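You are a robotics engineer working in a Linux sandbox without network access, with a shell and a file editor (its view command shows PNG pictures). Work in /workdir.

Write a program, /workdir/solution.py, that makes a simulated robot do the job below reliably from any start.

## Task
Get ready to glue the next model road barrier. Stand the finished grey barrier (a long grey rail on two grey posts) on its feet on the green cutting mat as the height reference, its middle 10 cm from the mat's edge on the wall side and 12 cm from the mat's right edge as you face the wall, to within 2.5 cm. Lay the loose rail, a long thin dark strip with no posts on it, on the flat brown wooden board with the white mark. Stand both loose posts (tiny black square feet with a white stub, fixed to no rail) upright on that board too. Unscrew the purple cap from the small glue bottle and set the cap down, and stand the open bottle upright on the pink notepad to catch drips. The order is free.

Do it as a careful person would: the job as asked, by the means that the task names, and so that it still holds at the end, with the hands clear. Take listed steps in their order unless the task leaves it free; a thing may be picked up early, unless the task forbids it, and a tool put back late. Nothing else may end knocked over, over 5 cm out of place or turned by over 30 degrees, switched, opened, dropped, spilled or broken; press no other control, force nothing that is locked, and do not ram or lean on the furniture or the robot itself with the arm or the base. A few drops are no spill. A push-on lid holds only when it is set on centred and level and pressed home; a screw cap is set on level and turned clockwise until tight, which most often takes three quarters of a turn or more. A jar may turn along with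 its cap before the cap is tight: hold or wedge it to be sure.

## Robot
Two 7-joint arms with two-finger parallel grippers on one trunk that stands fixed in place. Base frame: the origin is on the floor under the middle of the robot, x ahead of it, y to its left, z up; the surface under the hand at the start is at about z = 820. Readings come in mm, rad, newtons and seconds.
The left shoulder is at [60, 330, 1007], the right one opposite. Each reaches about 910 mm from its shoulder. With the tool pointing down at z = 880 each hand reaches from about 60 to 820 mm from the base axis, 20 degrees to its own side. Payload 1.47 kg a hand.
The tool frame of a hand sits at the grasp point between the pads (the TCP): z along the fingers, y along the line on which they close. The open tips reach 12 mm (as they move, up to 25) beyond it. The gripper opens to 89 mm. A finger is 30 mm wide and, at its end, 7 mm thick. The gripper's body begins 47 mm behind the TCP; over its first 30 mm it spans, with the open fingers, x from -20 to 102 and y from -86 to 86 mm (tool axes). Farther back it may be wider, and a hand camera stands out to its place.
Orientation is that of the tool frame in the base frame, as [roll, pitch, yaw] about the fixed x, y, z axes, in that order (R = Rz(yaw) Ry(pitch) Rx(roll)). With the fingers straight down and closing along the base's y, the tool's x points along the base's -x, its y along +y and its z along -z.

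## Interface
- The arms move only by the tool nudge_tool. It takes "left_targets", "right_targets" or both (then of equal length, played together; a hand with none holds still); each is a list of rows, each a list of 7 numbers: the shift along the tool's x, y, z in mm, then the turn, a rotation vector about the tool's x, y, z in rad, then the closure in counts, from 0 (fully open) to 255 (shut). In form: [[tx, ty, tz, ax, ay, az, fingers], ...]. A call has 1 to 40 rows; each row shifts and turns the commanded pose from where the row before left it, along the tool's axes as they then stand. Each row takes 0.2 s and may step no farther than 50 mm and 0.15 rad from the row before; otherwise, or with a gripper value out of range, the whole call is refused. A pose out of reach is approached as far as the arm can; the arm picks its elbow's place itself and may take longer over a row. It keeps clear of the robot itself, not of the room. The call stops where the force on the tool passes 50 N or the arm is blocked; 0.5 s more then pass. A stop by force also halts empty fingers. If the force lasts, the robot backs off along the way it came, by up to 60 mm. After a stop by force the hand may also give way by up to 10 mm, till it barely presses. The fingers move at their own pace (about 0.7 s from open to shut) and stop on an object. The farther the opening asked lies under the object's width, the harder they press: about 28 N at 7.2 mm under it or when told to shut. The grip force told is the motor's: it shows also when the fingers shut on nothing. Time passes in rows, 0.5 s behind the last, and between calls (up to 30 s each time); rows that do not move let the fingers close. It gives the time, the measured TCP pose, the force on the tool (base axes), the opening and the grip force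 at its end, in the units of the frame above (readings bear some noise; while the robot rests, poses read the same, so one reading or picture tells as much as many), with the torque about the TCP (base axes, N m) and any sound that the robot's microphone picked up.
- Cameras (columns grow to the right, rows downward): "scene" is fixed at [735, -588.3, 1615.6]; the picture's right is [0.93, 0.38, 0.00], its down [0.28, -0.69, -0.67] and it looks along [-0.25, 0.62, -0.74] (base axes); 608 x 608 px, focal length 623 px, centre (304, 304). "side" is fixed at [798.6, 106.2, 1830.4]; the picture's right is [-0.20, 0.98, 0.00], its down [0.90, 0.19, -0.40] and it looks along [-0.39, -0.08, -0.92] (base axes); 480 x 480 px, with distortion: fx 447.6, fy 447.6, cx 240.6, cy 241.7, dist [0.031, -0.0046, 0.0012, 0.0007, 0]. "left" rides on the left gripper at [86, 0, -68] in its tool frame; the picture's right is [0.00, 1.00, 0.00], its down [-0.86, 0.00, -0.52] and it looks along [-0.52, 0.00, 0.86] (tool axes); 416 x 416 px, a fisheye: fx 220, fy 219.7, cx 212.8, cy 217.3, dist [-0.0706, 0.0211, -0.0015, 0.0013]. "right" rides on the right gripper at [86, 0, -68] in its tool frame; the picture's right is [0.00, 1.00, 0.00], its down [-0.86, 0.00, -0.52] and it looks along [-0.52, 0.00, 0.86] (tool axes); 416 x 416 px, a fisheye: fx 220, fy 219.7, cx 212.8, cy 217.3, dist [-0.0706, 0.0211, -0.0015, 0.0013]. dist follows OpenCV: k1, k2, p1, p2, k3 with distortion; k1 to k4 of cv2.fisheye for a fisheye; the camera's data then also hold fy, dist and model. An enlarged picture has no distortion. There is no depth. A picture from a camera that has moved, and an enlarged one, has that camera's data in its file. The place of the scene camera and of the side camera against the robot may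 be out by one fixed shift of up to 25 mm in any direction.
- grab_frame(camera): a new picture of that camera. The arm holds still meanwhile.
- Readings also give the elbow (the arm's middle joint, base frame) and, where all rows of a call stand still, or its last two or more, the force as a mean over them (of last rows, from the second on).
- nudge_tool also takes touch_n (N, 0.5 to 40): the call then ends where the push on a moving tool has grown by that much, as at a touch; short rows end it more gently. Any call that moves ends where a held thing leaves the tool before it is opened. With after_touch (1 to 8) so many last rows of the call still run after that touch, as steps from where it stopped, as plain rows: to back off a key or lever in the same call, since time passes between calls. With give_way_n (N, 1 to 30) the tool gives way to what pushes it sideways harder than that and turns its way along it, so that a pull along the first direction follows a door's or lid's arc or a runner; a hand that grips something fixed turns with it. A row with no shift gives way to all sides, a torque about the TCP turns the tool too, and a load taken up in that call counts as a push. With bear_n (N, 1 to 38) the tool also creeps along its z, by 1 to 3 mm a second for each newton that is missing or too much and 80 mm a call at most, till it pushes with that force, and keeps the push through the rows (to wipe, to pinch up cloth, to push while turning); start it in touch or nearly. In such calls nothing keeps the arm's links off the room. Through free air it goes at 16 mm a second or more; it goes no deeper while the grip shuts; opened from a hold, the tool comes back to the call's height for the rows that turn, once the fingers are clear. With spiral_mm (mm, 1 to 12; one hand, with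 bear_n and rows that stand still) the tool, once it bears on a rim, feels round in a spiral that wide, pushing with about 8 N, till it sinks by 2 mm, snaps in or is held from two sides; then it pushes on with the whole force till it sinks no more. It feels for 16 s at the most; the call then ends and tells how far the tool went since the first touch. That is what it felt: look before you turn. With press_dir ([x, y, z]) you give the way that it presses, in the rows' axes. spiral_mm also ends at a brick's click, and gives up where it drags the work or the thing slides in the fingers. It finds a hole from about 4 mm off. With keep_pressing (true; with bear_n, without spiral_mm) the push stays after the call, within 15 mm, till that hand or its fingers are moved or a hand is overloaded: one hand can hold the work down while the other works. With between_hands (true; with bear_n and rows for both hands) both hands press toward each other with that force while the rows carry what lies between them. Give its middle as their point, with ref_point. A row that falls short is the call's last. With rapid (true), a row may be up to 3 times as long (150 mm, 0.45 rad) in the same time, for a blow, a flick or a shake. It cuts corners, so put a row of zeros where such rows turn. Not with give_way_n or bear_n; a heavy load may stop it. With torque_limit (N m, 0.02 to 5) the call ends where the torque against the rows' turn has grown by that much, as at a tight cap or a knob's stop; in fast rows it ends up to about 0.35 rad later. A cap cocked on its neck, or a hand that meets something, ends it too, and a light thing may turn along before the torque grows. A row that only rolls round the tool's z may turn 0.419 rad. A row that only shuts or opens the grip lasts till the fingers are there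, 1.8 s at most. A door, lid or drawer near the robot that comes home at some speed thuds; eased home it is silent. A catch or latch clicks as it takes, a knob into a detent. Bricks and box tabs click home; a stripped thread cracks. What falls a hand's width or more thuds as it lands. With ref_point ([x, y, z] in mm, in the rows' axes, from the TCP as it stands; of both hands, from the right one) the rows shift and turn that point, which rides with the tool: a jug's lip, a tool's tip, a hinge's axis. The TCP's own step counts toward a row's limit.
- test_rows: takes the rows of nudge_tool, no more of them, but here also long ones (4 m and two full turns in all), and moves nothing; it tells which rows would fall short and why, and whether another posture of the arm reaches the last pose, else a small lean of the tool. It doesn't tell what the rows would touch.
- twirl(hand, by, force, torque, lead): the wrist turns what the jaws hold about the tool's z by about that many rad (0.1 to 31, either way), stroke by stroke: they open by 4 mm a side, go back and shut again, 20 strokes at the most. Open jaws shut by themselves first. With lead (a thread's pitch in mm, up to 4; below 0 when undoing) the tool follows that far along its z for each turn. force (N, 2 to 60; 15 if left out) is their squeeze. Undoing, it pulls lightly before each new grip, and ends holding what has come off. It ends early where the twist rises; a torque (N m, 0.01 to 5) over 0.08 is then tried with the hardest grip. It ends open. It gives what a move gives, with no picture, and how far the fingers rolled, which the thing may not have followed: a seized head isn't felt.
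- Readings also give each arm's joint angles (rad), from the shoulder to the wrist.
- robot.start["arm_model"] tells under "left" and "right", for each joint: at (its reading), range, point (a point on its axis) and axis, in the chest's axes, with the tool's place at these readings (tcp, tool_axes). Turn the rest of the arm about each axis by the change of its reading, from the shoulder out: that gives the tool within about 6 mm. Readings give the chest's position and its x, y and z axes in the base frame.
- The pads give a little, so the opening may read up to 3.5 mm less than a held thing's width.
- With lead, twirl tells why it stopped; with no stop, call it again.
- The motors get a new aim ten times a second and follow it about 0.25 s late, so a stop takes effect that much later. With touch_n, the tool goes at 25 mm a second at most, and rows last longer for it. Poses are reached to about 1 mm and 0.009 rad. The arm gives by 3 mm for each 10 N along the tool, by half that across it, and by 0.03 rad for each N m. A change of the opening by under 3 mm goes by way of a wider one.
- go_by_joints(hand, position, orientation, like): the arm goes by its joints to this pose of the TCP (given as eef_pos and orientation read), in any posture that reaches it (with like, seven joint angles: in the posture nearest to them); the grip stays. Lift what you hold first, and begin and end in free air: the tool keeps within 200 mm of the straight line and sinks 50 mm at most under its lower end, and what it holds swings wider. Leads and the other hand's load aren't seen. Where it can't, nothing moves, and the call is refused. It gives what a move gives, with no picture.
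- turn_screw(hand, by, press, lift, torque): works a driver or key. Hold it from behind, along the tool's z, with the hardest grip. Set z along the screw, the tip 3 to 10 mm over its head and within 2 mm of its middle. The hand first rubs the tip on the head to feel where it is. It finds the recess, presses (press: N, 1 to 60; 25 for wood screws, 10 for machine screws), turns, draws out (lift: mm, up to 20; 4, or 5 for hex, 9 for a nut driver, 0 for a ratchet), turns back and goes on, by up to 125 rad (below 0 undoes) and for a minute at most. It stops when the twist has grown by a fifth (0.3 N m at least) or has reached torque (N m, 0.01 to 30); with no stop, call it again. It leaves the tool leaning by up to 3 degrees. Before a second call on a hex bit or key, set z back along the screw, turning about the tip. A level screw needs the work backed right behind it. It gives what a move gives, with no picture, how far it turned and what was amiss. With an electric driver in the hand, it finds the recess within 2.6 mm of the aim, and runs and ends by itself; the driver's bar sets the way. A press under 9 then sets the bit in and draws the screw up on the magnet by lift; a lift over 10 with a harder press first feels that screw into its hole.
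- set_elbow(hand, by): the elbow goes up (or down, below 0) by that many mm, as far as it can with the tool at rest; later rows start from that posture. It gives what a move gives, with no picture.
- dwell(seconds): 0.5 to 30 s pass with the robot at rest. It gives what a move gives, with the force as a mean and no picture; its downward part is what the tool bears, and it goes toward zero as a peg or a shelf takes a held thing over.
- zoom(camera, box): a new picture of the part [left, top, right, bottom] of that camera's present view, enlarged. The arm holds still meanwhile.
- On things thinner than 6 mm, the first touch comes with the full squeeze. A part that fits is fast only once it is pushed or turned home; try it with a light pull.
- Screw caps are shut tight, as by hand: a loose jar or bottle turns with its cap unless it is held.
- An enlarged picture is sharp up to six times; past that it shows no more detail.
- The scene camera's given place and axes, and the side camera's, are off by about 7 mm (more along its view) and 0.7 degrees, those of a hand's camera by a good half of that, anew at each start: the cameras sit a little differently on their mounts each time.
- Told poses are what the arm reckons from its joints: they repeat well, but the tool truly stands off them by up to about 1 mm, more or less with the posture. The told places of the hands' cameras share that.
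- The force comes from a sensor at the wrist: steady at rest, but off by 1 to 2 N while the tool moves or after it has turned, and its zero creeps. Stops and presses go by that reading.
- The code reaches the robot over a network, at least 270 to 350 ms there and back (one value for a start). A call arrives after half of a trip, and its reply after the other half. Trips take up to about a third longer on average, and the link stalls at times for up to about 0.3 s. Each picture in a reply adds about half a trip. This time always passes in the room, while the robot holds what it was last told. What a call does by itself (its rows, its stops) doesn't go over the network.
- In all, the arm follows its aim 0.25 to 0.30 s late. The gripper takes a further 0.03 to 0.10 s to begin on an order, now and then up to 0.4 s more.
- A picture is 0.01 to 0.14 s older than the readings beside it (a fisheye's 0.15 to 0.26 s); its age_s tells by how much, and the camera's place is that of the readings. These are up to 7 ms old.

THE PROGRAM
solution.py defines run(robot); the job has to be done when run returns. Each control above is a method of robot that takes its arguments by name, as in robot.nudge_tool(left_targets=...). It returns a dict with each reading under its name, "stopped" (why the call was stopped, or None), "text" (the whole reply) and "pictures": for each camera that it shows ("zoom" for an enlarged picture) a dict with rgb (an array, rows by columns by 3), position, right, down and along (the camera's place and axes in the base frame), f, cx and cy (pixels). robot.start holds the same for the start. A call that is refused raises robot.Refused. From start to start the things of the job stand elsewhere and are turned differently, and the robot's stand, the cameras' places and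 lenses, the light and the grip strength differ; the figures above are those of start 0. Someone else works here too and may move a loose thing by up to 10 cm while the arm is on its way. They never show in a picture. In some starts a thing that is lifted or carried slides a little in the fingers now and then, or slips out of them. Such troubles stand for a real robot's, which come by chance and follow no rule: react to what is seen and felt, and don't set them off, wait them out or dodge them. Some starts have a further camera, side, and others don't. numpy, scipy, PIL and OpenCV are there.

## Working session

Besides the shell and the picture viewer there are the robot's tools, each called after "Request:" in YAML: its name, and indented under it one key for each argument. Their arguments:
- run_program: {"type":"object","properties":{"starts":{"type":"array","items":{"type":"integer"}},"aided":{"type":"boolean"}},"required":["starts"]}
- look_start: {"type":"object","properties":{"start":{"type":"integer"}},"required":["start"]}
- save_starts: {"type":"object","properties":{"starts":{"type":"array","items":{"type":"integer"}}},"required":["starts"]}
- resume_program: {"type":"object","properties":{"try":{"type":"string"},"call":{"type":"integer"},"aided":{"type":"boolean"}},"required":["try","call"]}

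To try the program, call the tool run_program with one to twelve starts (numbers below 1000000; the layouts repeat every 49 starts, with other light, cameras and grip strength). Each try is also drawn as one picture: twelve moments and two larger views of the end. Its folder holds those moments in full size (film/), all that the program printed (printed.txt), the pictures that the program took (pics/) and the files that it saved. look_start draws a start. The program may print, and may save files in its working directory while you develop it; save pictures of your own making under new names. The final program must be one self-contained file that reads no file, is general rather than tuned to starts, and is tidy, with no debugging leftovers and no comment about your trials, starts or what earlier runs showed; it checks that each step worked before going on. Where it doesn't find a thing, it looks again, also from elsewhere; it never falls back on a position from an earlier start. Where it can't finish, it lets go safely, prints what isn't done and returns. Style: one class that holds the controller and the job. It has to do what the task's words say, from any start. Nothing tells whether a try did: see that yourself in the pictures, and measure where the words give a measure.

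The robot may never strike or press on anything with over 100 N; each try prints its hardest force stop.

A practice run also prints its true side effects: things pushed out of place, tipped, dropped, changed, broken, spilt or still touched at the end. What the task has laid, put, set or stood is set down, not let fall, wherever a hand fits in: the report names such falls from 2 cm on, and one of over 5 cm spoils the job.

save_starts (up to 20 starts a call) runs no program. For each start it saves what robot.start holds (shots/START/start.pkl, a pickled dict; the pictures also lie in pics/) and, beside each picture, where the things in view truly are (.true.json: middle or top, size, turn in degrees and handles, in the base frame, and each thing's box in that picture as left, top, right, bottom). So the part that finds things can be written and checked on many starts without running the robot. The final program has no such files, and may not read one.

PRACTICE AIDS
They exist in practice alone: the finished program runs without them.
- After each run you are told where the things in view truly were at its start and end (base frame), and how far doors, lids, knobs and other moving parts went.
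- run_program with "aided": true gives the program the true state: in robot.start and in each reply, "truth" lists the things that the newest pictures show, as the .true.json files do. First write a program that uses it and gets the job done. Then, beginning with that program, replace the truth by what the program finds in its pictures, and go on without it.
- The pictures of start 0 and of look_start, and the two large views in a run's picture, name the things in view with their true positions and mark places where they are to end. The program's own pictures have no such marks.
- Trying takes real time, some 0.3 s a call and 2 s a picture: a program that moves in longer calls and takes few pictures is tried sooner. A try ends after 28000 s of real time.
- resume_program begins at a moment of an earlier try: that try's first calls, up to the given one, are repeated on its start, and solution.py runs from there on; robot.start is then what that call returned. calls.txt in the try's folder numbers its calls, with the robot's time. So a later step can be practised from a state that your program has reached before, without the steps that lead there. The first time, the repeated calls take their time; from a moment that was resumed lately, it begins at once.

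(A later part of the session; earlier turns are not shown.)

View /workdir/my/a.png

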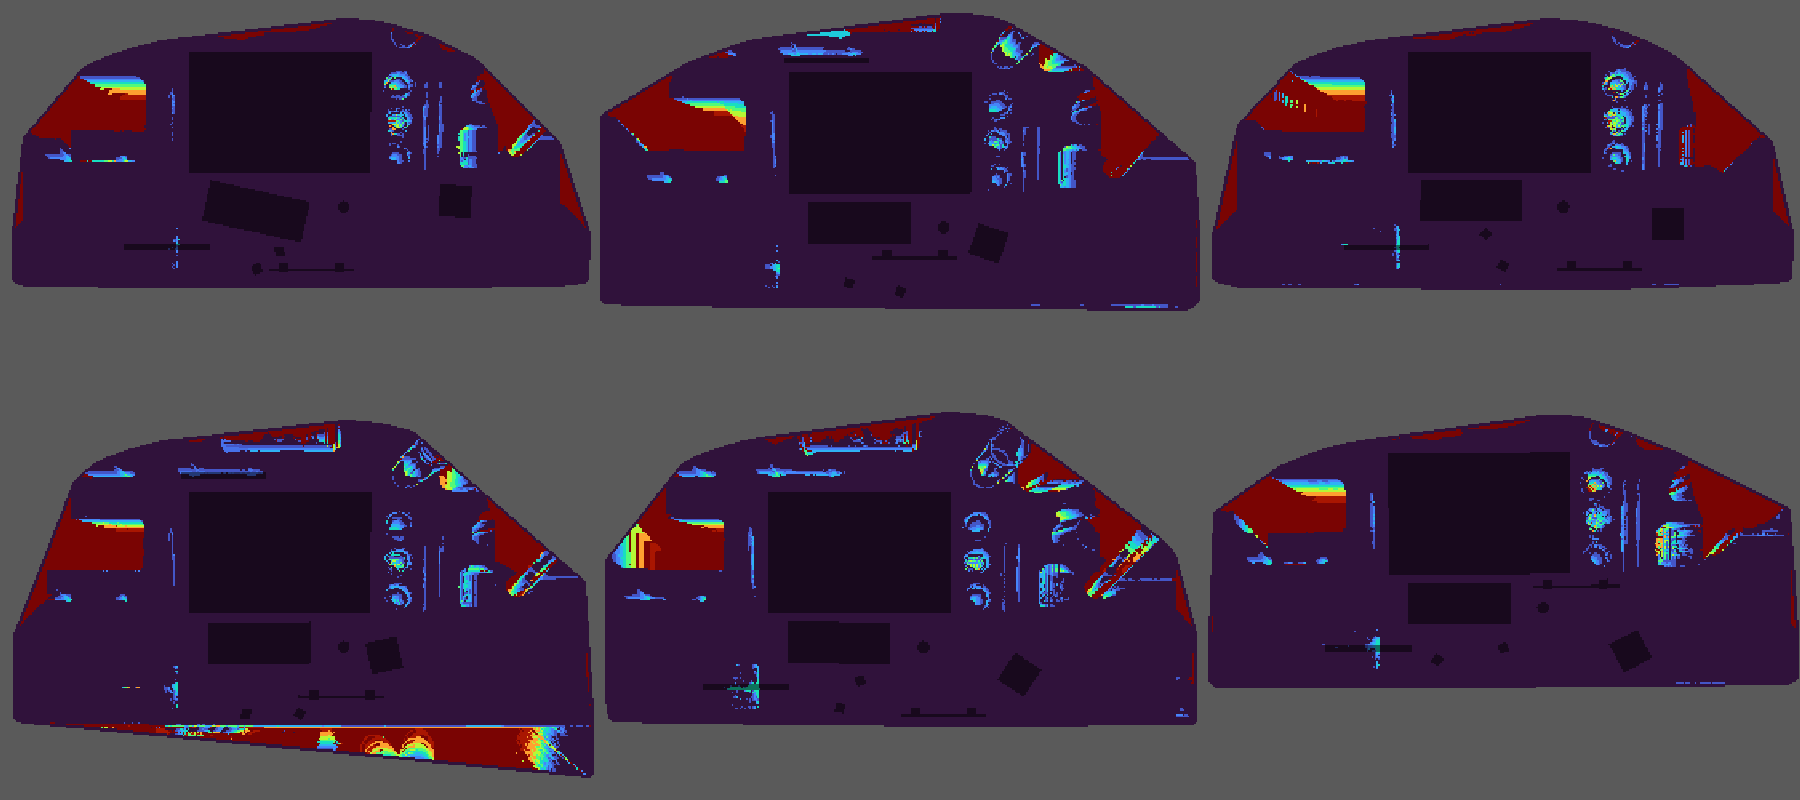

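```bash
cd /workdir && ls && wc -l *.py && cat main.py
```

```text
base.py
dev.py
e1.py
e2.py
e3.py
e4.py
ed.py
kin.py
main.py
mont.py
my
o1.py
o2.py
off.py
pics
runs
shots
solution.py
st1.py
start0
t1.py
t2.py
t3.py
tab.py
   59 base.py
   23 dev.py
   24 e1.py
   33 e2.py
   32 e3.py
    6 e4.py
   12 ed.py
   42 kin.py
  543 main.py
   10 mont.py
   20 o1.py
   19 o2.py
   26 off.py
  455 solution.py
   17 st1.py
   17 t1.py
   10 t2.py
   16 t3.py
   11 tab.py
 1375 total
"""Lay out the parts for gluing a model road barrier and open the glue bottle.

Lengths are in mm and angles in degrees, in the base frame. A hand's pose is
[x, y, z, facing, tilt]: the pinch point between the finger ends, the heading of the hand's camera
side, and how far the fingers lean from straight down toward that heading. A thing's place is
[x, y, z, yaw], with z at its foot.
"""
from itertools import product
from types import SimpleNamespace

import cv2
import numpy as np
from scipy import ndimage, optimize
from scipy.spatial.transform import Rotation

TABLE = 820.0
TRAVEL = 1000.0
SHOULDER = {"left": np.array([60.0, 330.0, 1007.0]), "right": np.array([60.0, -330.0, 1007.0])}
PINCH = 14.0                              # from the TCP to the pinch point
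TIP = 11.0                                # from the pinch point to the nearly shut finger ends
LENS = np.array([86.0, 0.0, -82.0])       # a hand's camera, from the pinch point in tool axes
WIDE = 89.0
PARK = {"left": [400, 400, 1030, 0, 10], "right": [400, -400, 1030, 0, 10]}
SURVEY = {"left": [[480, 150, 1020, -90, 10], [620, 120, 1020, -20, 15], [420, 240, 1020, 10, 10]],
          "right": [[460, -190, 1020, 90, 10], [680, -130, 1020, 10, 15], [420, -360, 1020, -10, 10]]}
SECOND_SURVEY = {"left": [[330, 60, 1000, -45, 10], [520, 400, 1020, 20, 10]],
                 "right": [[330, -170, 1000, 45, 10], [520, -300, 1000, 0, 10], [380, -500, 1020, -30, 10]]}

VIEW_F, VIEW_C = 260.0, 370               # focal length and centre of a straight-down view
CELL = 4.0                                # of the height map
GRID = np.stack(np.meshgrid(np.arange(100, 1100, CELL), np.arange(-800, 700, CELL), indexing="ij"), -1)


def box(xs, ys, zs):
    return np.array(list(product(xs, ys, zs)), float)


def slab(length, width, low, high, x=0.0, y=0.0):
    return box((x - length / 2, x + length / 2), (y - width / 2, y + width / 2), (low, high))


def drum(radius, low, high, top_radius=None):
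    turn = np.linspace(0, 2 * np.pi, 16, endpoint=False)
    return np.vstack([np.c_[r * np.cos(turn), r * np.sin(turn), np.full(16, z)]
                      for r, z in ((radius, low), (top_radius or radius, high))])


def model(colour, symmetry, least_score, *parts):
    """Convex parts whose outline shows in one colour channel and repeats every `symmetry` degrees."""
    points = np.vstack(parts)
    return SimpleNamespace(colour=colour, symmetry=symmetry, least_score=least_score, parts=parts,
                           radius=np.hypot(points[:, 0], points[:, 1]).max(), height=points[:, 2].max())


BOTTLE_BODY = (drum(13.5, 3, 49), drum(13.5, 49, 56, 8))
MODELS = {
    "mat": model("green", 180, 0.7, slab(450, 300, 0, 3)),
    "board": model("brown", 180, 0.5, slab(250, 100, 0, 9)),
    "pad": model("pink", 90, 0.75, slab(76, 76, 0, 10)),
    "barrier": model("grey", 360, 0.7, slab(210, 3, 8, 19, y=-7),
                     *[slab(20, 20, 0, 3, x) for x in (-70, 70)], *[slab(5.5, 11, 3, 19, x) for x in (-70, 70)]),
    "rail": model("grey", 180, 0.7, slab(210, 10, 0, 3)),
    "post": model("neutral", 90, 0.7, slab(20, 20, 0, 3), slab(7, 7, 3, 18)),
    "bottle": model("glue", 0, 0.7, *BOTTLE_BODY, drum(10, 56, 88)),
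    "open bottle": model("glue", 0, 0.6, *BOTTLE_BODY, drum(7, 56, 65), drum(4, 65, 85, 1.5)),
    "cap": model("purple", 0, 0.7, drum(10, 0, 32)),
}
SURFACES = ("mat", "board", "pad")
POSTS = ("first post", "second post")


def heading(angle):
    return np.array([np.cos(np.radians(angle)), np.sin(np.radians(angle))])


def bearing(vector):
    return np.degrees(np.arctan2(vector[1], vector[0]))


def apart(a, b):
    return float(np.hypot(a[0] - b[0], a[1] - b[1]))


def placed(points, at):
    """Points of a thing or hand, turned and shifted to the place `at` (or to each of many)."""
    points, at = np.asarray(points, float), np.asarray(at, float)[..., None, :]
    cos, sin = np.cos(np.radians(at[..., 3])), np.sin(np.radians(at[..., 3]))
    x, y, z = points.T
    return np.stack([at[..., 0] + cos * x - sin * y, at[..., 1] + sin * x + cos * y, at[..., 2] + z], -1)


def raised(pose, by):
    return np.asarray(pose, float) + [0, 0, by, 0, 0]


def tool_axes(facing, tilt):
    return Rotation.from_euler("yz", [-tilt, facing], degrees=True).as_matrix() * [1, -1, -1]


def hand_boxes(opening):
    """Fingers, links, body, camera and wrist as boxes about the pinch point, in tool axes."""
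    y = opening / 2
    tip = np.sqrt(55 ** 2 - (y - 8.9) ** 2) - 55 + TIP
    finger = [box((-15, 15), (y, y + 7), (tip - 16, tip)), box((-15, 15), (y, y + 14), (tip - 36, tip - 16)),
              box((-16, 16), (min(y, 20), y + 24), (tip - 68, tip - 36)),
              box((-8, 8), (y, y + 46), (tip - 100, tip - 68))]
    return finger + [part * [1, -1, 1] for part in finger] + [
        box((-23, 23), (-50, 50), (-90, -61)), box((-34, 34), (-50, 50), (-155, -90)),
        box((-55, -33), (-21, 21), (-139, -97)), box((76, 109), (-12, 12), (-110, -76)),
        box((-42, 42), (-42, 42), (-310, -155))]


def filled(part, spacing=6.0):
    """Points all through a part's bounding box."""
    return box(*[np.linspace(a, b, int((b - a) / spacing) + 2) for a, b in zip(part.min(0), part.max(0))])


def cells(points):
    index = np.rint((np.asarray(points)[..., :2] - GRID[0, 0]) / CELL).astype(int)
    return index[..., 0].clip(0, GRID.shape[0] - 1), index[..., 1].clip(0, GRID.shape[1] - 1)


def grown(image, radius):
    size = 2 * int(round(radius)) + 1
    return cv2.dilate(image, cv2.getStructuringElement(cv2.MORPH_ELLIPSE, (size, size)))


def ramp(value, zero, one):
    return np.clip((value - zero) / (one - zero), 0, 1)


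class GluingSetup:
    """The controller and the job. A step that goes wrong raises RuntimeError and is tried anew."""

    def __init__(self, robot):
        self.robot = robot
        self.state = robot.start
        self.pose = {"left": np.array([0, 0, 0, -180.0, 0]), "right": np.array([0, 0, 0, 180.0, 0])}
        self.axes = {}
        self.opening = {hand: WIDE for hand in SHOULDER}
        self.held = {hand: None for hand in SHOULDER}
        self.lens_error = {hand: np.zeros(6) for hand in SHOULDER}
        self.things = {}
        self.clutter = np.full(GRID.shape[:2], TABLE, np.float32)
        self.on_table = np.zeros(GRID.shape[:2], bool)
        for hand in SHOULDER:
            self.read_pose(hand)

    # ------------------------------------------------------------------ motion

    def measured(self, hand):
        axes = Rotation.from_euler("xyz", self.state[hand + "_orientation"]).as_matrix()
        return self.state[hand + "_eef_pos"] + PINCH * axes[:, 2], axes

    def read_pose(self, hand):
        """Take the measured pose for the commanded one."""
        point, axes = self.measured(hand)
        before = self.pose[hand][3]
        facing = before + (bearing(axes[:, 1]) + 90 - before + 180) % 360 - 180
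        self.pose[hand] = np.r_[point, facing, np.degrees(np.arctan2(axes[2, 0], -axes[2, 2]))]
        self.axes[hand] = axes

    def closure(self, hand):
        return float(np.clip(255 - 2.87 * self.opening[hand], 0, 255))

    def width(self, hand):
        return self.state[hand + "_grip_width"]

    def move(self, hand, *waypoints, step=40.0, turn=7.5, touch=None):
        """Go through the poses, `step` mm and `turn` degrees a row at most. True if a touch ended it."""
        pose, axes, rows = self.pose[hand], self.axes[hand], []
        for goal in np.array(waypoints, float):
            count = max(1, np.linalg.norm((goal - pose)[:3]) / step, np.linalg.norm((goal - pose)[3:]) / turn)
            for after in np.linspace(pose, goal, int(np.ceil(count)) + 1)[1:]:
                turned = tool_axes(*after[3:])
                rows.append(np.r_[axes.T @ (after - pose)[:3], Rotation.from_matrix(axes.T @ turned).as_rotvec(),
                                  self.closure(hand)].tolist())
                pose, axes = after, turned
        options = {"touch_n": touch} if touch else {}
        self.pose[hand] = (self.pose[hand] + pose) / 2
        for first in range(0, len(rows), 40):
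            self.state = self.robot.nudge_tool(**{hand + "_targets": rows[first:first + 40]}, **options)
            if self.state["stopped"]:
                self.read_pose(hand)
                if touch and "as was asked" in self.state["stopped"]:
                    return True
                raise RuntimeError(self.state["stopped"])
        self.pose[hand], self.axes[hand] = pose, axes
        if np.linalg.norm(self.measured(hand)[0] - pose[:3]) > 8:
            self.read_pose(hand)
            raise RuntimeError(f"the {hand} hand fell short of its aim")
        return False

    def grip(self, hand, opening):
        self.opening[hand] = opening
        self.state = self.robot.nudge_tool(**{hand + "_targets": [[0] * 6 + [self.closure(hand)]] * 2})
        return self.width(hand)

    def rise(self, hand, height=TRAVEL):
        if self.pose[hand][2] < height - 1:
            self.move(hand, raised(self.pose[hand], height - self.pose[hand][2]))

    def fly(self, hand, pose):
        """Take the empty hand to a pose over the top of everything."""
        self.read_pose(hand)
        start, end = self.pose[hand].copy(), np.array(pose, float)
        way = np.linspace(start, end, 12)
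        heights = self.height_map(margin=30)
        safe = max(at[2] + self.lift_needed(self.hand_points(at[4], WIDE), at, heights) for at in way) + 15
        start[2], end[2] = np.maximum([start[2], end[2]], min(safe, TRAVEL + 20))
        self.move(hand, start, end, pose)

    def use(self, hand):
        """Park the other hand out of this one's way."""
        other = "left" if hand == "right" else "right"
        if apart(self.pose[other], PARK[other]) > 5:
            self.rise(other)
            self.move(other, PARK[other])

    @staticmethod
    def reaches(hand, pose):
        along = tool_axes(*pose[3:])[:, 2]
        wrist = pose[:3] - 261 * along - SHOULDER[hand]
        stretch = np.hypot(np.linalg.norm(np.cross(wrist, along)) - 76, wrist @ along)
        return 200 < stretch < 632 and abs(pose[3] - bearing(wrist)) < 140

    def feel_down(self, hand, lowest):
        """Lower the hand till it or its load rests on something. False if nothing was met."""
        free = self.state[hand + "_ft_force"][2]
        for _ in range(3):
            if not self.move(hand, raised(self.pose[hand], lowest - self.pose[hand][2]), step=1.0, touch=2.5):
                return self.state[hand + "_ft_force"][2] - free > 1.5
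            if self.pose[hand][2] < lowest + 7 or self.state[hand + "_ft_force"][2] - free > 1:
                break
        return True

    # ------------------------------------------------------------------ pictures

    def snapshot(self, hand, picture=None):
        if picture is None:
            picture = self.robot.grab_frame(camera=hand)["pictures"][hand]
        point, axes = self.measured(hand)
        own = [point + filled(part, 10) @ axes.T for part in hand_boxes(self.width(hand))[:10]]
        return SimpleNamespace(hand=hand, picture=picture, own=own)

    @staticmethod
    def camera(shot, error):
        """Place and axes (as columns) of a picture's camera, given its error on the mount."""
        axes = np.array([shot.picture[key] for key in ("right", "down", "along")]).T
        return shot.picture["position"] + axes @ error[:3], axes @ Rotation.from_rotvec(error[3:]).as_matrix()

    @staticmethod
    def lens_pixels(picture, rays):
        """Where rays, given in the camera's axes, fall in its fisheye picture."""
        off_axis = np.maximum(np.hypot(rays[..., 0], rays[..., 1]), 1e-9)
        angle = np.arctan2(off_axis, rays[..., 2])
        scale = angle * np.polyval([*picture["dist"][::-1], 1], np.minimum(angle, 1.4) ** 2) / off_axis
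        return (rays[..., :2] * scale[..., None] * [picture["f"], picture["fy"]]
                + [picture["cx"] - 0.5, picture["cy"] - 0.5]).astype(np.float32)

    def view(self, shot):
        """A hand's picture as if taken straight down, split into colour channels that run from 0 to 1."""
        picture = shot.picture
        eye, axes = self.camera(shot, self.lens_error[shot.hand])
        usable = np.ones(picture["rgb"].shape[:2], np.uint8)
        for part in shot.own:
            outline = self.lens_pixels(picture, (part - eye) @ axes).astype(np.int32)
            cv2.fillConvexPoly(usable, cv2.convexHull(outline), 0)
        usable = 1 - grown(1 - usable, 8)
        rows, columns = np.mgrid[-VIEW_C:VIEW_C, -VIEW_C:VIEW_C]
        rays = np.stack([columns, rows, np.full(rows.shape, -VIEW_F)], -1) @ axes
        source = self.lens_pixels(picture, rays)
        seen = cv2.remap(usable, source, None, cv2.INTER_NEAREST) & (rays[..., 2] > 0.47 * np.linalg.norm(rays, axis=2))
        seen = grown(1 - seen, 3) == 0
        rgb = cv2.remap(np.ascontiguousarray(picture["rgb"]), source, None, cv2.INTER_CUBIC).astype(np.float32)

        # The bench's wood sets the white balance and the brightness.
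        r, g, b = np.moveaxis(rgb, 2, 0)
        wood = seen & (g < 0.9 * r) & (g > 0.68 * r) & (b < 0.78 * g) & (b > 0.55 * g) & (r > 70)
        if wood.sum() > 500:
            rgb *= [1, 0.8, 0.55] / np.percentile(rgb[wood], 70, axis=0)
        else:
            rgb /= 190
        r, g, b = np.moveaxis(rgb, 2, 0)
        value = rgb.max(2)
        chroma = value - rgb.min(2)
        level = value + 0.05
        purple = grown(np.min([ramp((np.minimum(r, b) - g) / level, 0.02, 0.16), ramp(g, 0.8, 0.65),
                               ramp(b / (r + 0.02), 0.6, 0.75)], 0), 1)
        white = np.minimum(ramp(chroma / level, 0.36, 0.22), ramp(value, 0.45, 0.65))
        neutral = ramp(chroma, 0.42, 0.08)
        channels = {
            "green": ramp((g - r) / level, -0.15, 0.3),
            "brown": np.minimum(ramp(r, 1.0, 0.65), ramp(g - r, 0.08, 0.0)),
            "pink": np.minimum(ramp((b - g) / level, -0.2, 0.05), ramp((r - np.maximum(g, b)) / level, 0.05, 0.12)),
            "neutral": neutral,
            "grey": np.minimum(neutral, ramp(value, 1.0, 0.6)),
            "purple": purple,
            "glue": np.minimum(purple + white, 1),
            "white": white,
        }
        return SimpleNamespace(shot=shot, eye=eye, seen=seen, rgb=rgb, channels=channels)

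    @staticmethod
    def pixels(view, points):
        offset = points - view.eye
        return VIEW_C + VIEW_F * offset[..., :2] / np.maximum(-offset[..., 2:], 20)

    def sample(self, view, image, points):
        """The image's values at those of the points that the view shows, and which those are."""
        column, row = np.rint(self.pixels(view, points)).astype(int).clip(0, 2 * VIEW_C - 1).T
        shown = view.seen[row, column] & (np.minimum(row, column) > 0) & (np.maximum(row, column) < 2 * VIEW_C - 1)
        return image[row[shown], column[shown]], shown

    # ------------------------------------------------------------------ finding things

    def silhouette(self, view, kind, at, scale=1.0):
        """A thing's outline in a view, the band in which it is compared, and their top left pixel."""
        outlines = [scale * self.pixels(view, placed(part, at)) for part in MODELS[kind].parts]
        rim = int(np.clip(6 * scale * VIEW_F / max(view.eye[2] - at[2], 20), 3, 12))
        corner = np.floor(np.vstack(outlines).min(0)).astype(int) - rim - 1
        size = np.ceil(np.vstack(outlines).max(0)).astype(int) + rim + 2 - corner
        image = np.zeros(size[::-1], np.uint8)
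        for outline in outlines:
            cv2.fillConvexPoly(image, cv2.convexHull(((outline - corner) * 16).astype(np.int32)), 255, cv2.LINE_AA, 4)
        band = cv2.morphologyEx(image, cv2.MORPH_GRADIENT, np.ones((2 * rim + 1,) * 2, np.uint8)) > 127
        return image, band, corner

    def agreement(self, view, kind, at):
        """Correlation of a thing's outline with a view, and the share of the outline in sight."""
        image, band, corner = self.silhouette(view, kind, at)
        low, high = corner.clip(0, 2 * VIEW_C), (corner + image.shape[::-1]).clip(0, 2 * VIEW_C)
        if (high <= low).any():
            return 0.0, 0.0
        window = np.s_[low[1]:high[1], low[0]:high[0]]
        inner = np.s_[low[1] - corner[1]:high[1] - corner[1], low[0] - corner[0]:high[0] - corner[0]]
        shown = band[inner] & view.seen[window]
        if shown.sum() < 30:
            return 0.0, 0.0
        drawn, found = image[inner][shown] / 255, view.channels[MODELS[kind].colour][window][shown]
        covariance = np.mean((drawn - drawn.mean()) * found)
        return covariance / np.sqrt((drawn.var() + 1e-3) * (found.var() + 4e-3)), shown.sum() / band.sum()

    def fit(self, views, kind, at, stride=3.0):
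        """Refine a thing's place till its outline agrees best with the views."""
        shape = MODELS[kind]
        at = np.array(at, float)
        moves = [[1, 0, 0, 0], [0, 1, 0, 0]]
        if shape.symmetry:
            moves.append([0, 0, 0, np.degrees(1 / shape.radius)])
        if kind == "rail":
            sight = views[0].eye - at[:3]
            moves.append([*(3 * sight / sight[2]), 0])
        moves = np.array(moves, float)

        def misfit(amounts):
            if np.abs(amounts).max() > 25:
                return 1.0
            scores, shares = np.array([self.agreement(view, kind, at + amounts @ moves) for view in views]).T
            return -(scores @ shares) / (shares.sum() + 1e-6)

        simplex = stride * np.vstack([np.zeros(len(moves)), np.eye(len(moves))])
        best = optimize.minimize(misfit, simplex[0], method="Nelder-Mead",
                                 options={"initial_simplex": simplex, "xatol": 0.15, "fatol": 2e-3, "maxfev": 160})
        at += best.x @ moves
        share = max(self.agreement(view, kind, at)[1] for view in views)
        return SimpleNamespace(kind=kind, at=at, score=-best.fun, share=share)

    def guesses(self, view, kind, near=None, count=5):
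        """Rough places of a kind of thing, from sliding and turning its outline over a view."""
        shape = MODELS[kind]
        foot = TABLE if near is None else near[2]
        depth = view.eye[2] - foot
        scale = min(1.0, depth / VIEW_F / max(shape.radius / 42, 1.5))
        colour = {"glue": "purple", "neutral": "grey"}.get(shape.colour, shape.colour)
        image = np.where(view.seen, view.channels[colour], 0.3).astype(np.float32)
        image = cv2.resize(image, None, fx=scale, fy=scale, interpolation=cv2.INTER_AREA)
        yaws = np.arange(0, max(shape.symmetry, 1), 3 if shape.radius > 80 else 15)
        responses = []
        for yaw in yaws:
            drawn, band, corner = self.silhouette(view, kind, [*view.eye[:2], foot, yaw], scale)
            kernel = (band * (drawn - drawn[band].mean())).astype(np.float32)
            anchor = tuple(int(round(scale * VIEW_C - c)) for c in corner)
            responses.append(cv2.filter2D(image, -1, 2 * kernel / np.abs(kernel).sum(), anchor=anchor))
        best, best_yaw = np.max(responses, 0), yaws[np.argmax(responses, 0)]
        peaks = np.argwhere((best == ndimage.maximum_filter(best, 11)) & (best > 0.15))
        levels = [part[:, 2].mean() for part in shape.parts[::2]] if colour == "purple" else [0.0]
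        props = np.array([0.0, 30.0] if kind == "rail" else [0.0])
        places = []
        for row, column in sorted(peaks, key=lambda peak: -best[tuple(peak)]):
            slope = ((np.array([column, row]) + 0.5) / scale - 0.5 - VIEW_C) / VIEW_F
            spot = view.eye[:2] + slope * depth
            ground = TABLE if kind in SURFACES else self.ground(spot)
            for level, z in product(levels, ground + props):
                at = np.r_[view.eye[:2] + slope * (view.eye[2] - z - level), z, best_yaw[row, column]]
                if near is None or apart(at, near) < 140:
                    places.append(at)
        return places[:count * len(levels) * len(props)]

    def genuine(self, view, thing):
        """Tell a thing from others of like outline by its colours and by what adjoins it."""
        def values(image, xs, ys, z, turn=0):
            return self.sample(view, image, placed(box(xs, ys, [z]), thing.at + [0, 0, 0, turn]))[0]

        grey = view.channels["grey"]
        if thing.kind == "board":
            face = values(view.rgb, np.r_[-115:116:10], np.r_[-40:41:10], 9)
            mark = values(view.channels["white"], np.r_[-40:41:4], np.r_[-28:29:4], 9)
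            wooden = (face[:, 2] < 0.68 * face[:, 0]).sum() > 0.6 * len(face)
            return wooden and (len(mark) < 250 or mark.mean() > 0.05)
        if thing.kind == "barrier":
            patches = [values(view.rgb, x + np.r_[-8:9:2], np.r_[-2:9:2], 3) for x in (-70, 70)]
            patches.append(values(view.rgb, np.r_[-100:101:2], [-7], 14))
            tints = [np.median(patch, 0) for patch in patches if len(patch) > 25]
            return len(tints) > 1 and all(t.min() > 0.2 and np.ptp(t) < 0.33 * t.max() for t in tints)
        if thing.kind == "rail":
            sides = [values(grey, x + np.r_[-7:8:2], side * np.r_[8:13], 0) for x in (-70, 70) for side in (-1, 1)]
            return sum(len(side) > 0 and side.mean() > 0.65 for side in sides) < 2
        if thing.kind == "post":
            for turn in (0, 90):
                line = [values(grey, [x], np.r_[-12:13], 14, turn) for x in (-30, -25, -20, 20, 25, 30)]
                if all(across.max() > 0.5 for across in line if len(across)):
                    return False
            foot = values(view.rgb, np.r_[-9:10], np.r_[-9:10], 3)
            return (foot.max(1, initial=0) < 0.4).sum() > 0.2 * len(foot)
        return True

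    def detect(self, view, kind, near=None, least_share=0.6):
        """The things of a kind that a view shows, best first."""
        starts = self.guesses(view, kind, near, 2 if kind in SURFACES else 8 if kind == "post" else 4)
        found = [self.fit([view], kind, at) for at in starts + ([] if near is None else [near])]
        return sorted((thing for thing in found if thing.score > MODELS[kind].least_score
                       and thing.share > least_share and self.genuine(view, thing)), key=lambda thing: -thing.score)

    # ------------------------------------------------------------------ the bench as known

    @staticmethod
    def covers(surface, point, margin=0.0):
        """Whether the point lies over a flat thing, at least `margin` from its edges."""
        local = placed([[*(point[:2] - surface.at[:2]), 0]], [0, 0, 0, -surface.at[3]])[0]
        return (np.abs(local[:2]) < MODELS[surface.kind].parts[0].max(0)[:2] - margin).all()

    def ground(self, point):
        return TABLE + max((MODELS[name].height for name in SURFACES
                            if name in self.things and self.covers(self.things[name], point)), default=0)

    def gather(self, views, kind):
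        """The things of a kind that the views agree on, best first."""
        found = []
        for view in views:
            for sighting in self.detect(view, kind, least_share=0.35 if kind == "mat" else 0.7):
                same = [thing for thing in found if apart(thing.at, sighting.at) < 18]
                if not same:
                    sighting.views = [view]
                    found.append(sighting)
                elif same[0].views[-1] is not view:
                    same[0].views.append(view)
                    if sighting.score > same[0].score:
                        same[0].at, same[0].score = sighting.at, sighting.score
        for thing in found:
            witnesses = [view for view in views if self.agreement(view, kind, thing.at)[1] > 0.3]
            witnesses.sort(key=lambda view: apart(view.eye, thing.at))
            thing.sightings = [(view, self.fit([view], kind, thing.at)) for view in witnesses[:4]]
            thing.sightings = [(view, seen) for view, seen in thing.sightings if apart(seen.at, thing.at) < 18]
            thing.score = sum(seen.score for _, seen in thing.sightings) / len(witnesses[:4])
        return sorted(found, key=lambda thing: -thing.score)

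    def calibrate(self, views):
        """Solve for how each hand's camera sits on its mount, so that all views of a thing agree."""
        things = [thing for thing in self.things.values() if thing.kind != "rail"]
        sightings = []
        for (index, thing), view in product(enumerate(things), views):
            seen = self.fit([view], thing.kind, thing.at)
            if seen.score > MODELS[thing.kind].least_score and seen.share > 0.7 and apart(seen.at, thing.at) < 20:
                shape = MODELS[thing.kind]
                spread = 0.6 * shape.radius if shape.radius > 80 else 0.0
                marks = box((-spread, spread), [0], [np.vstack(shape.parts)[:, 2].mean()])
                sightings.append((index, view, marks, placed(marks, seen.at) - view.eye))
        hands = list(SHOULDER)
        doubt = np.tile([3.0, 3.0, 3.0, 0.006, 0.006, 0.006], 2)

        def residuals(unknown):
            errors, shifts = (unknown[:12] * doubt).reshape(2, 6), unknown[12:].reshape(-1, 3)
            misses = [0.6 * unknown[:12], 0.01 * unknown[12:]]
            for index, view, marks, rays in sightings:
                eye, axes = self.camera(view.shot, errors[hands.index(view.shot.hand)])
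                rays = rays @ self.camera(view.shot, self.lens_error[view.shot.hand])[1] @ axes.T
                offset = placed(marks, things[index].at + np.insert(shifts[index], 2, 0)) - eye
                misses.append((rays * offset[:, 2:] / rays[:, 2:] - offset)[:, :2].ravel())
            return np.concatenate(misses)

        solved = optimize.least_squares(residuals, np.zeros(12 + 3 * len(things)), loss="soft_l1", f_scale=0.7)
        self.lens_error = dict(zip(hands, (solved.x[:12] * doubt).reshape(2, 6)))

    def chart(self, views):
        """Bound the height of all other things: a point is free if some view sees bare surface through it."""
        bare = []
        for view in views:
            r, g, b = np.moveaxis(cv2.GaussianBlur(view.rgb, (0, 0), 1.0), 2, 0)
            rough = cv2.blur(np.abs(view.rgb[..., 0] - cv2.blur(view.rgb[..., 0], (5, 5))), (5, 5)) > 0.035
            rough = grown(1 - grown(1 - rough.astype(np.uint8), 7), 9) > 0
            wood = (r > 0.55) & (np.abs(g - 0.79 * r) < 0.07 * r) & (np.abs(b - 0.53 * r) < 0.11 * r) & ~rough
            mat = (cv2.blur(view.channels["green"], (5, 5)) > 0.2) & (g > 0.4) & (g < 0.95) & (b < 1.12 * g)
            bare.append(wood | mat | (view.channels["pink"] > 0.1) & (r > 0.8))
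        heights = np.full(GRID.shape[:2], TABLE, np.float32)
        solid = np.ones(heights.shape, bool)
        levels = (0, 8, 14, 20, 27, 35, 45, 60, 80, 105, 135, 170)
        for level, above in zip(levels, levels[1:]):
            points = np.c_[GRID[solid], np.full(solid.sum(), TABLE + level)]
            free = np.zeros(len(points), bool)
            for view, image in zip(views, bare):
                through, shown = self.sample(view, image, points)
                free[shown] |= through
            solid[solid] = ~free
            if level == 0:
                labels, _ = ndimage.label(ndimage.binary_opening(~solid, iterations=2))
                bench = np.argwhere(np.isin(labels, 1 + np.flatnonzero(np.bincount(labels.ravel())[1:] > 3000)))
                self.on_table = cv2.fillConvexPoly(np.zeros(solid.shape, np.uint8),
                                                   cv2.convexHull(bench[:, ::-1].astype(np.int32)), 1) > 0
                solid &= ndimage.binary_erosion(self.on_table, iterations=2)
            heights[solid] = TABLE + above
        for thing in self.things.values():
            under = grown(self.relief([thing]), 2 + MODELS[thing.kind].height // 50) > TABLE
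            if thing.at[2] > self.ground(thing.at) + 10:
                under |= np.linalg.norm(GRID - thing.at[:2], axis=2) < 90
            heights[under] = np.minimum(heights[under], thing.at[2])
        self.clutter = heights

    @staticmethod
    def relief(things):
        heights = np.full(GRID.shape[:2], TABLE, np.float32)
        for thing in things:
            for part in MODELS[thing.kind].parts:
                outline = (placed(part, thing.at)[:, 1::-1] - GRID[0, 0, ::-1]) / CELL
                mask = cv2.fillConvexPoly(np.zeros(heights.shape, np.uint8),
                                          cv2.convexHull((outline * 16).astype(np.int32)), 1, cv2.LINE_8, 4) > 0
                heights[mask] = np.maximum(heights[mask], thing.at[2] + part[:, 2].max())
        return heights

    def height_map(self, margin, without=()):
        """Heights of all that is on the bench, widened by a margin."""
        things = [thing for name, thing in self.things.items() if name not in without]
        return grown(np.maximum(self.clutter, self.relief(things)), margin / CELL)
```

```bash
cd /workdir && for f in dev.py ed.py off.py mont.py t3.py e4.py; do echo "=== $f"; cat $f; done
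```

```text
=== dev.py


import pickle as _pk, time as _time
class _Proxy:
    def __init__(s, r):
        s.r = r; s.start = r.start; s.Refused = r.Refused; s.log = [('start', {}, r.start)]; s.f = open('trace.txt', 'w')
    def __getattr__(s, n):
        def call(**k):
            o = getattr(s.r, n)(**k); s.log.append((n, k, o))
            h = 'left' if 'left_targets' in k or k.get('camera') == 'left' else 'right'
            if n == 'nudge_tool':
                print(len(s.log) - 1, o['time_s'], h, len(k[h + '_targets']), 'touch' if 'touch_n' in k else '', o[h + '_eef_pos'], 'F', o[h + '_ft_force'], 'w', o[h + '_grip_width'], o[h + '_grasp_force'], 'q', np.round(o[h + '_joint angles'], 1).tolist(), o['stopped'] or '',
                      [l for l in o['text'].split('\n') if not l.startswith(('left_', 'right_', 'time_s', 'chest', 'left joints', 'right joints', 'stopped'))] or '', file=s.f)
            else: print(len(s.log) - 1, n, k, file=s.f)
            return o
        return call
    def save(s):
        s.f.close(); _pk.dump(s.log, open('log.pkl', 'wb'))
_run = run
def run(robot):
    p = _Proxy(robot)
    try: _run(p)
    finally: p.save()
=== ed.py
def sub(*pairs,f='main.py'):
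    s=open(f).read()
    for a,b in zip(pairs[::2],pairs[1::2]):
        assert s.count(a)==1,(s.count(a),a)
        s=s.replace(a,b)
    open(f,'w').write(s)
def method(name,new,f='main.py'):
    """replace a whole method (with decorator) by new text"""
    import re
    s=open(f).read()
    m=re.search(r'(    @\w+\n)?    def '+name+r'\(.*?\n(?=\n    (def |@|# ---)|\n\ndef |\Z)',s,re.S);assert m,name
    open(f,'w').write(s[:m.start()]+(new.strip('\n')+'\n' if new.strip() else '')+s[m.end()+(0 if new.strip() else 1):])
=== off.py
"""offline helpers: load a run's log as shots"""
import pickle,sys,time,glob,numpy as np,cv2
from types import SimpleNamespace
import main as M
from mont import mont
np.set_printoptions(precision=1,suppress=True,linewidth=200)
NAME={'mat':'cutting mat','board':'diorama base board','pad':'sticky notes','barrier':'grey model barrier','rail':'barrier rail','post':'barrier post','bottle':'super glue bottle','open bottle':'super glue bottle','cap':'super glue cap'}
def load(run):
    L=pickle.load(open(run+'/log.pkl','rb'));j=M.GluingSetup(SimpleNamespace(start=L[0][2]));shots=[]
    for h in('left','right'):
        s=j.snapshot(h,L[0][2]['pictures'][h]);s.truth=L[0][2].get('truth',[]);s.n=0;shots.append(s)
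    for i,(n,k,o) in enumerate(L):
        if 'left_eef_pos' in o: j.state=o
        if n=='grab_frame' and k['camera'] in('left','right'):
            s=j.snapshot(k['camera'],o['pictures'][k['camera']]);s.truth=o.get('truth',[]);s.n=i;shots.append(s)
    return j,shots,L
def err(t,truth):
    c=[x for x in truth if x['name']==NAME[t.kind]]
    if not c: return np.array([999.,999])
    return min((t.at[:2]-x['centre'][:2] for x in c),key=np.linalg.norm)
def draw(j,v,things,chan=None):
    im=(np.clip(v.rgb*190,0,255) if chan is None else np.repeat(v.channels[chan][...,None]*255,3,2)).astype('u1');im[~v.seen]=im[~v.seen]//2+np.uint8([0,0,60])
    for t in things:
        for p in M.MODELS[t.kind].parts:
            cv2.polylines(im,[cv2.convexHull((j.pixels(v,M.placed(p,t.at))*16).astype('i4'))],True,(255,0,0),1,cv2.LINE_AA,4)
    return im
=== mont.py
import pickle,sys,cv2,numpy as np
def mont(ims,out,cols=4,size=None,tags=None):
    size=size or ims[0].shape[0]
    ims=[cv2.resize(np.ascontiguousarray(i),(size,size),interpolation=cv2.INTER_AREA if i.shape[0]>size else cv2.INTER_CUBIC) for i in ims]
    for i,t in zip(ims,tags or []): cv2.putText(i,str(t),(3,14),0,.45,(255,255,0),1)
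    while len(ims)%cols: ims.append(ims[0]*0)
    cv2.imwrite(out,np.vstack([np.hstack(ims[i:i+cols]) for i in range(0,len(ims),cols)])[...,::-1])
if __name__=='__main__':
    L=pickle.load(open(sys.argv[1]+'/log.pkl','rb'))[int(sys.argv[2]):int(sys.argv[3])]
    mont([l['pic']['rgb'] for l in L],sys.argv[4],int(sys.argv[5]),int(sys.argv[6]),[l['tag'] for l in L])
=== t3.py
from off import *
ims=[]
for run in sorted(glob.glob(sys.argv[1])):
    j,shots,L=load(run);truth=shots[0].truth;t0=time.time()
    shots=[shots[i] for i in (0,1,2,3,4,7,8,9)];V=[j.view(s) for s in shots];print(run)
    for kind in('mat','board','pad','barrier','rail','post','bottle'):
        fs=j.gather(V,kind)
        print('  ',kind,[(round(float(t.score),2),len(t.views),round(float(np.linalg.norm(err(t,truth))))) for t in fs[:5]],end='')
        for n,t in zip(M.POSTS if kind=='post' else [kind],fs): j.things[n]=t
    j.calibrate(V);V=[j.view(s) for s in shots]
    print('\n  ',{h:e*[1,1,1,1e3,1e3,1e3] for h,e in j.lens_error.items()})
    for n,t in j.things.items():
        vs=sorted(V,key=lambda v:M.apart(v.eye,t.at));j.things[n]=t=j.fit(vs,t.kind,t.at);print('  ',n[:6],err(t,truth),round(t.score,2),t.at[2].round(1) if n=='rail' else '',end='')
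    j.chart(V);print(time.time()-t0)
    im=cv2.applyColorMap(np.clip((j.clutter-820)*3,0,255).astype('u1'),cv2.COLORMAP_TURBO)[...,::-1].copy();im[~j.on_table]=90;im[j.relief(j.things.values())>820]//=2;ims.append(cv2.resize(im[::-1,::-1],None,fx=1.6,fy=1.6,interpolation=0))
cv2.imwrite('my/a.png',np.vstack([np.hstack(ims[:3]),np.hstack(ims[3:])])[...,::-1])
=== e4.py

def run(robot):
    j=GluingSetup(robot)
    for h in ('left','right'):
        j.use(h)
        for p in SURVEY[h]+SECOND_SURVEY[h]: j.move(h,p); j.snapshot(h)
```

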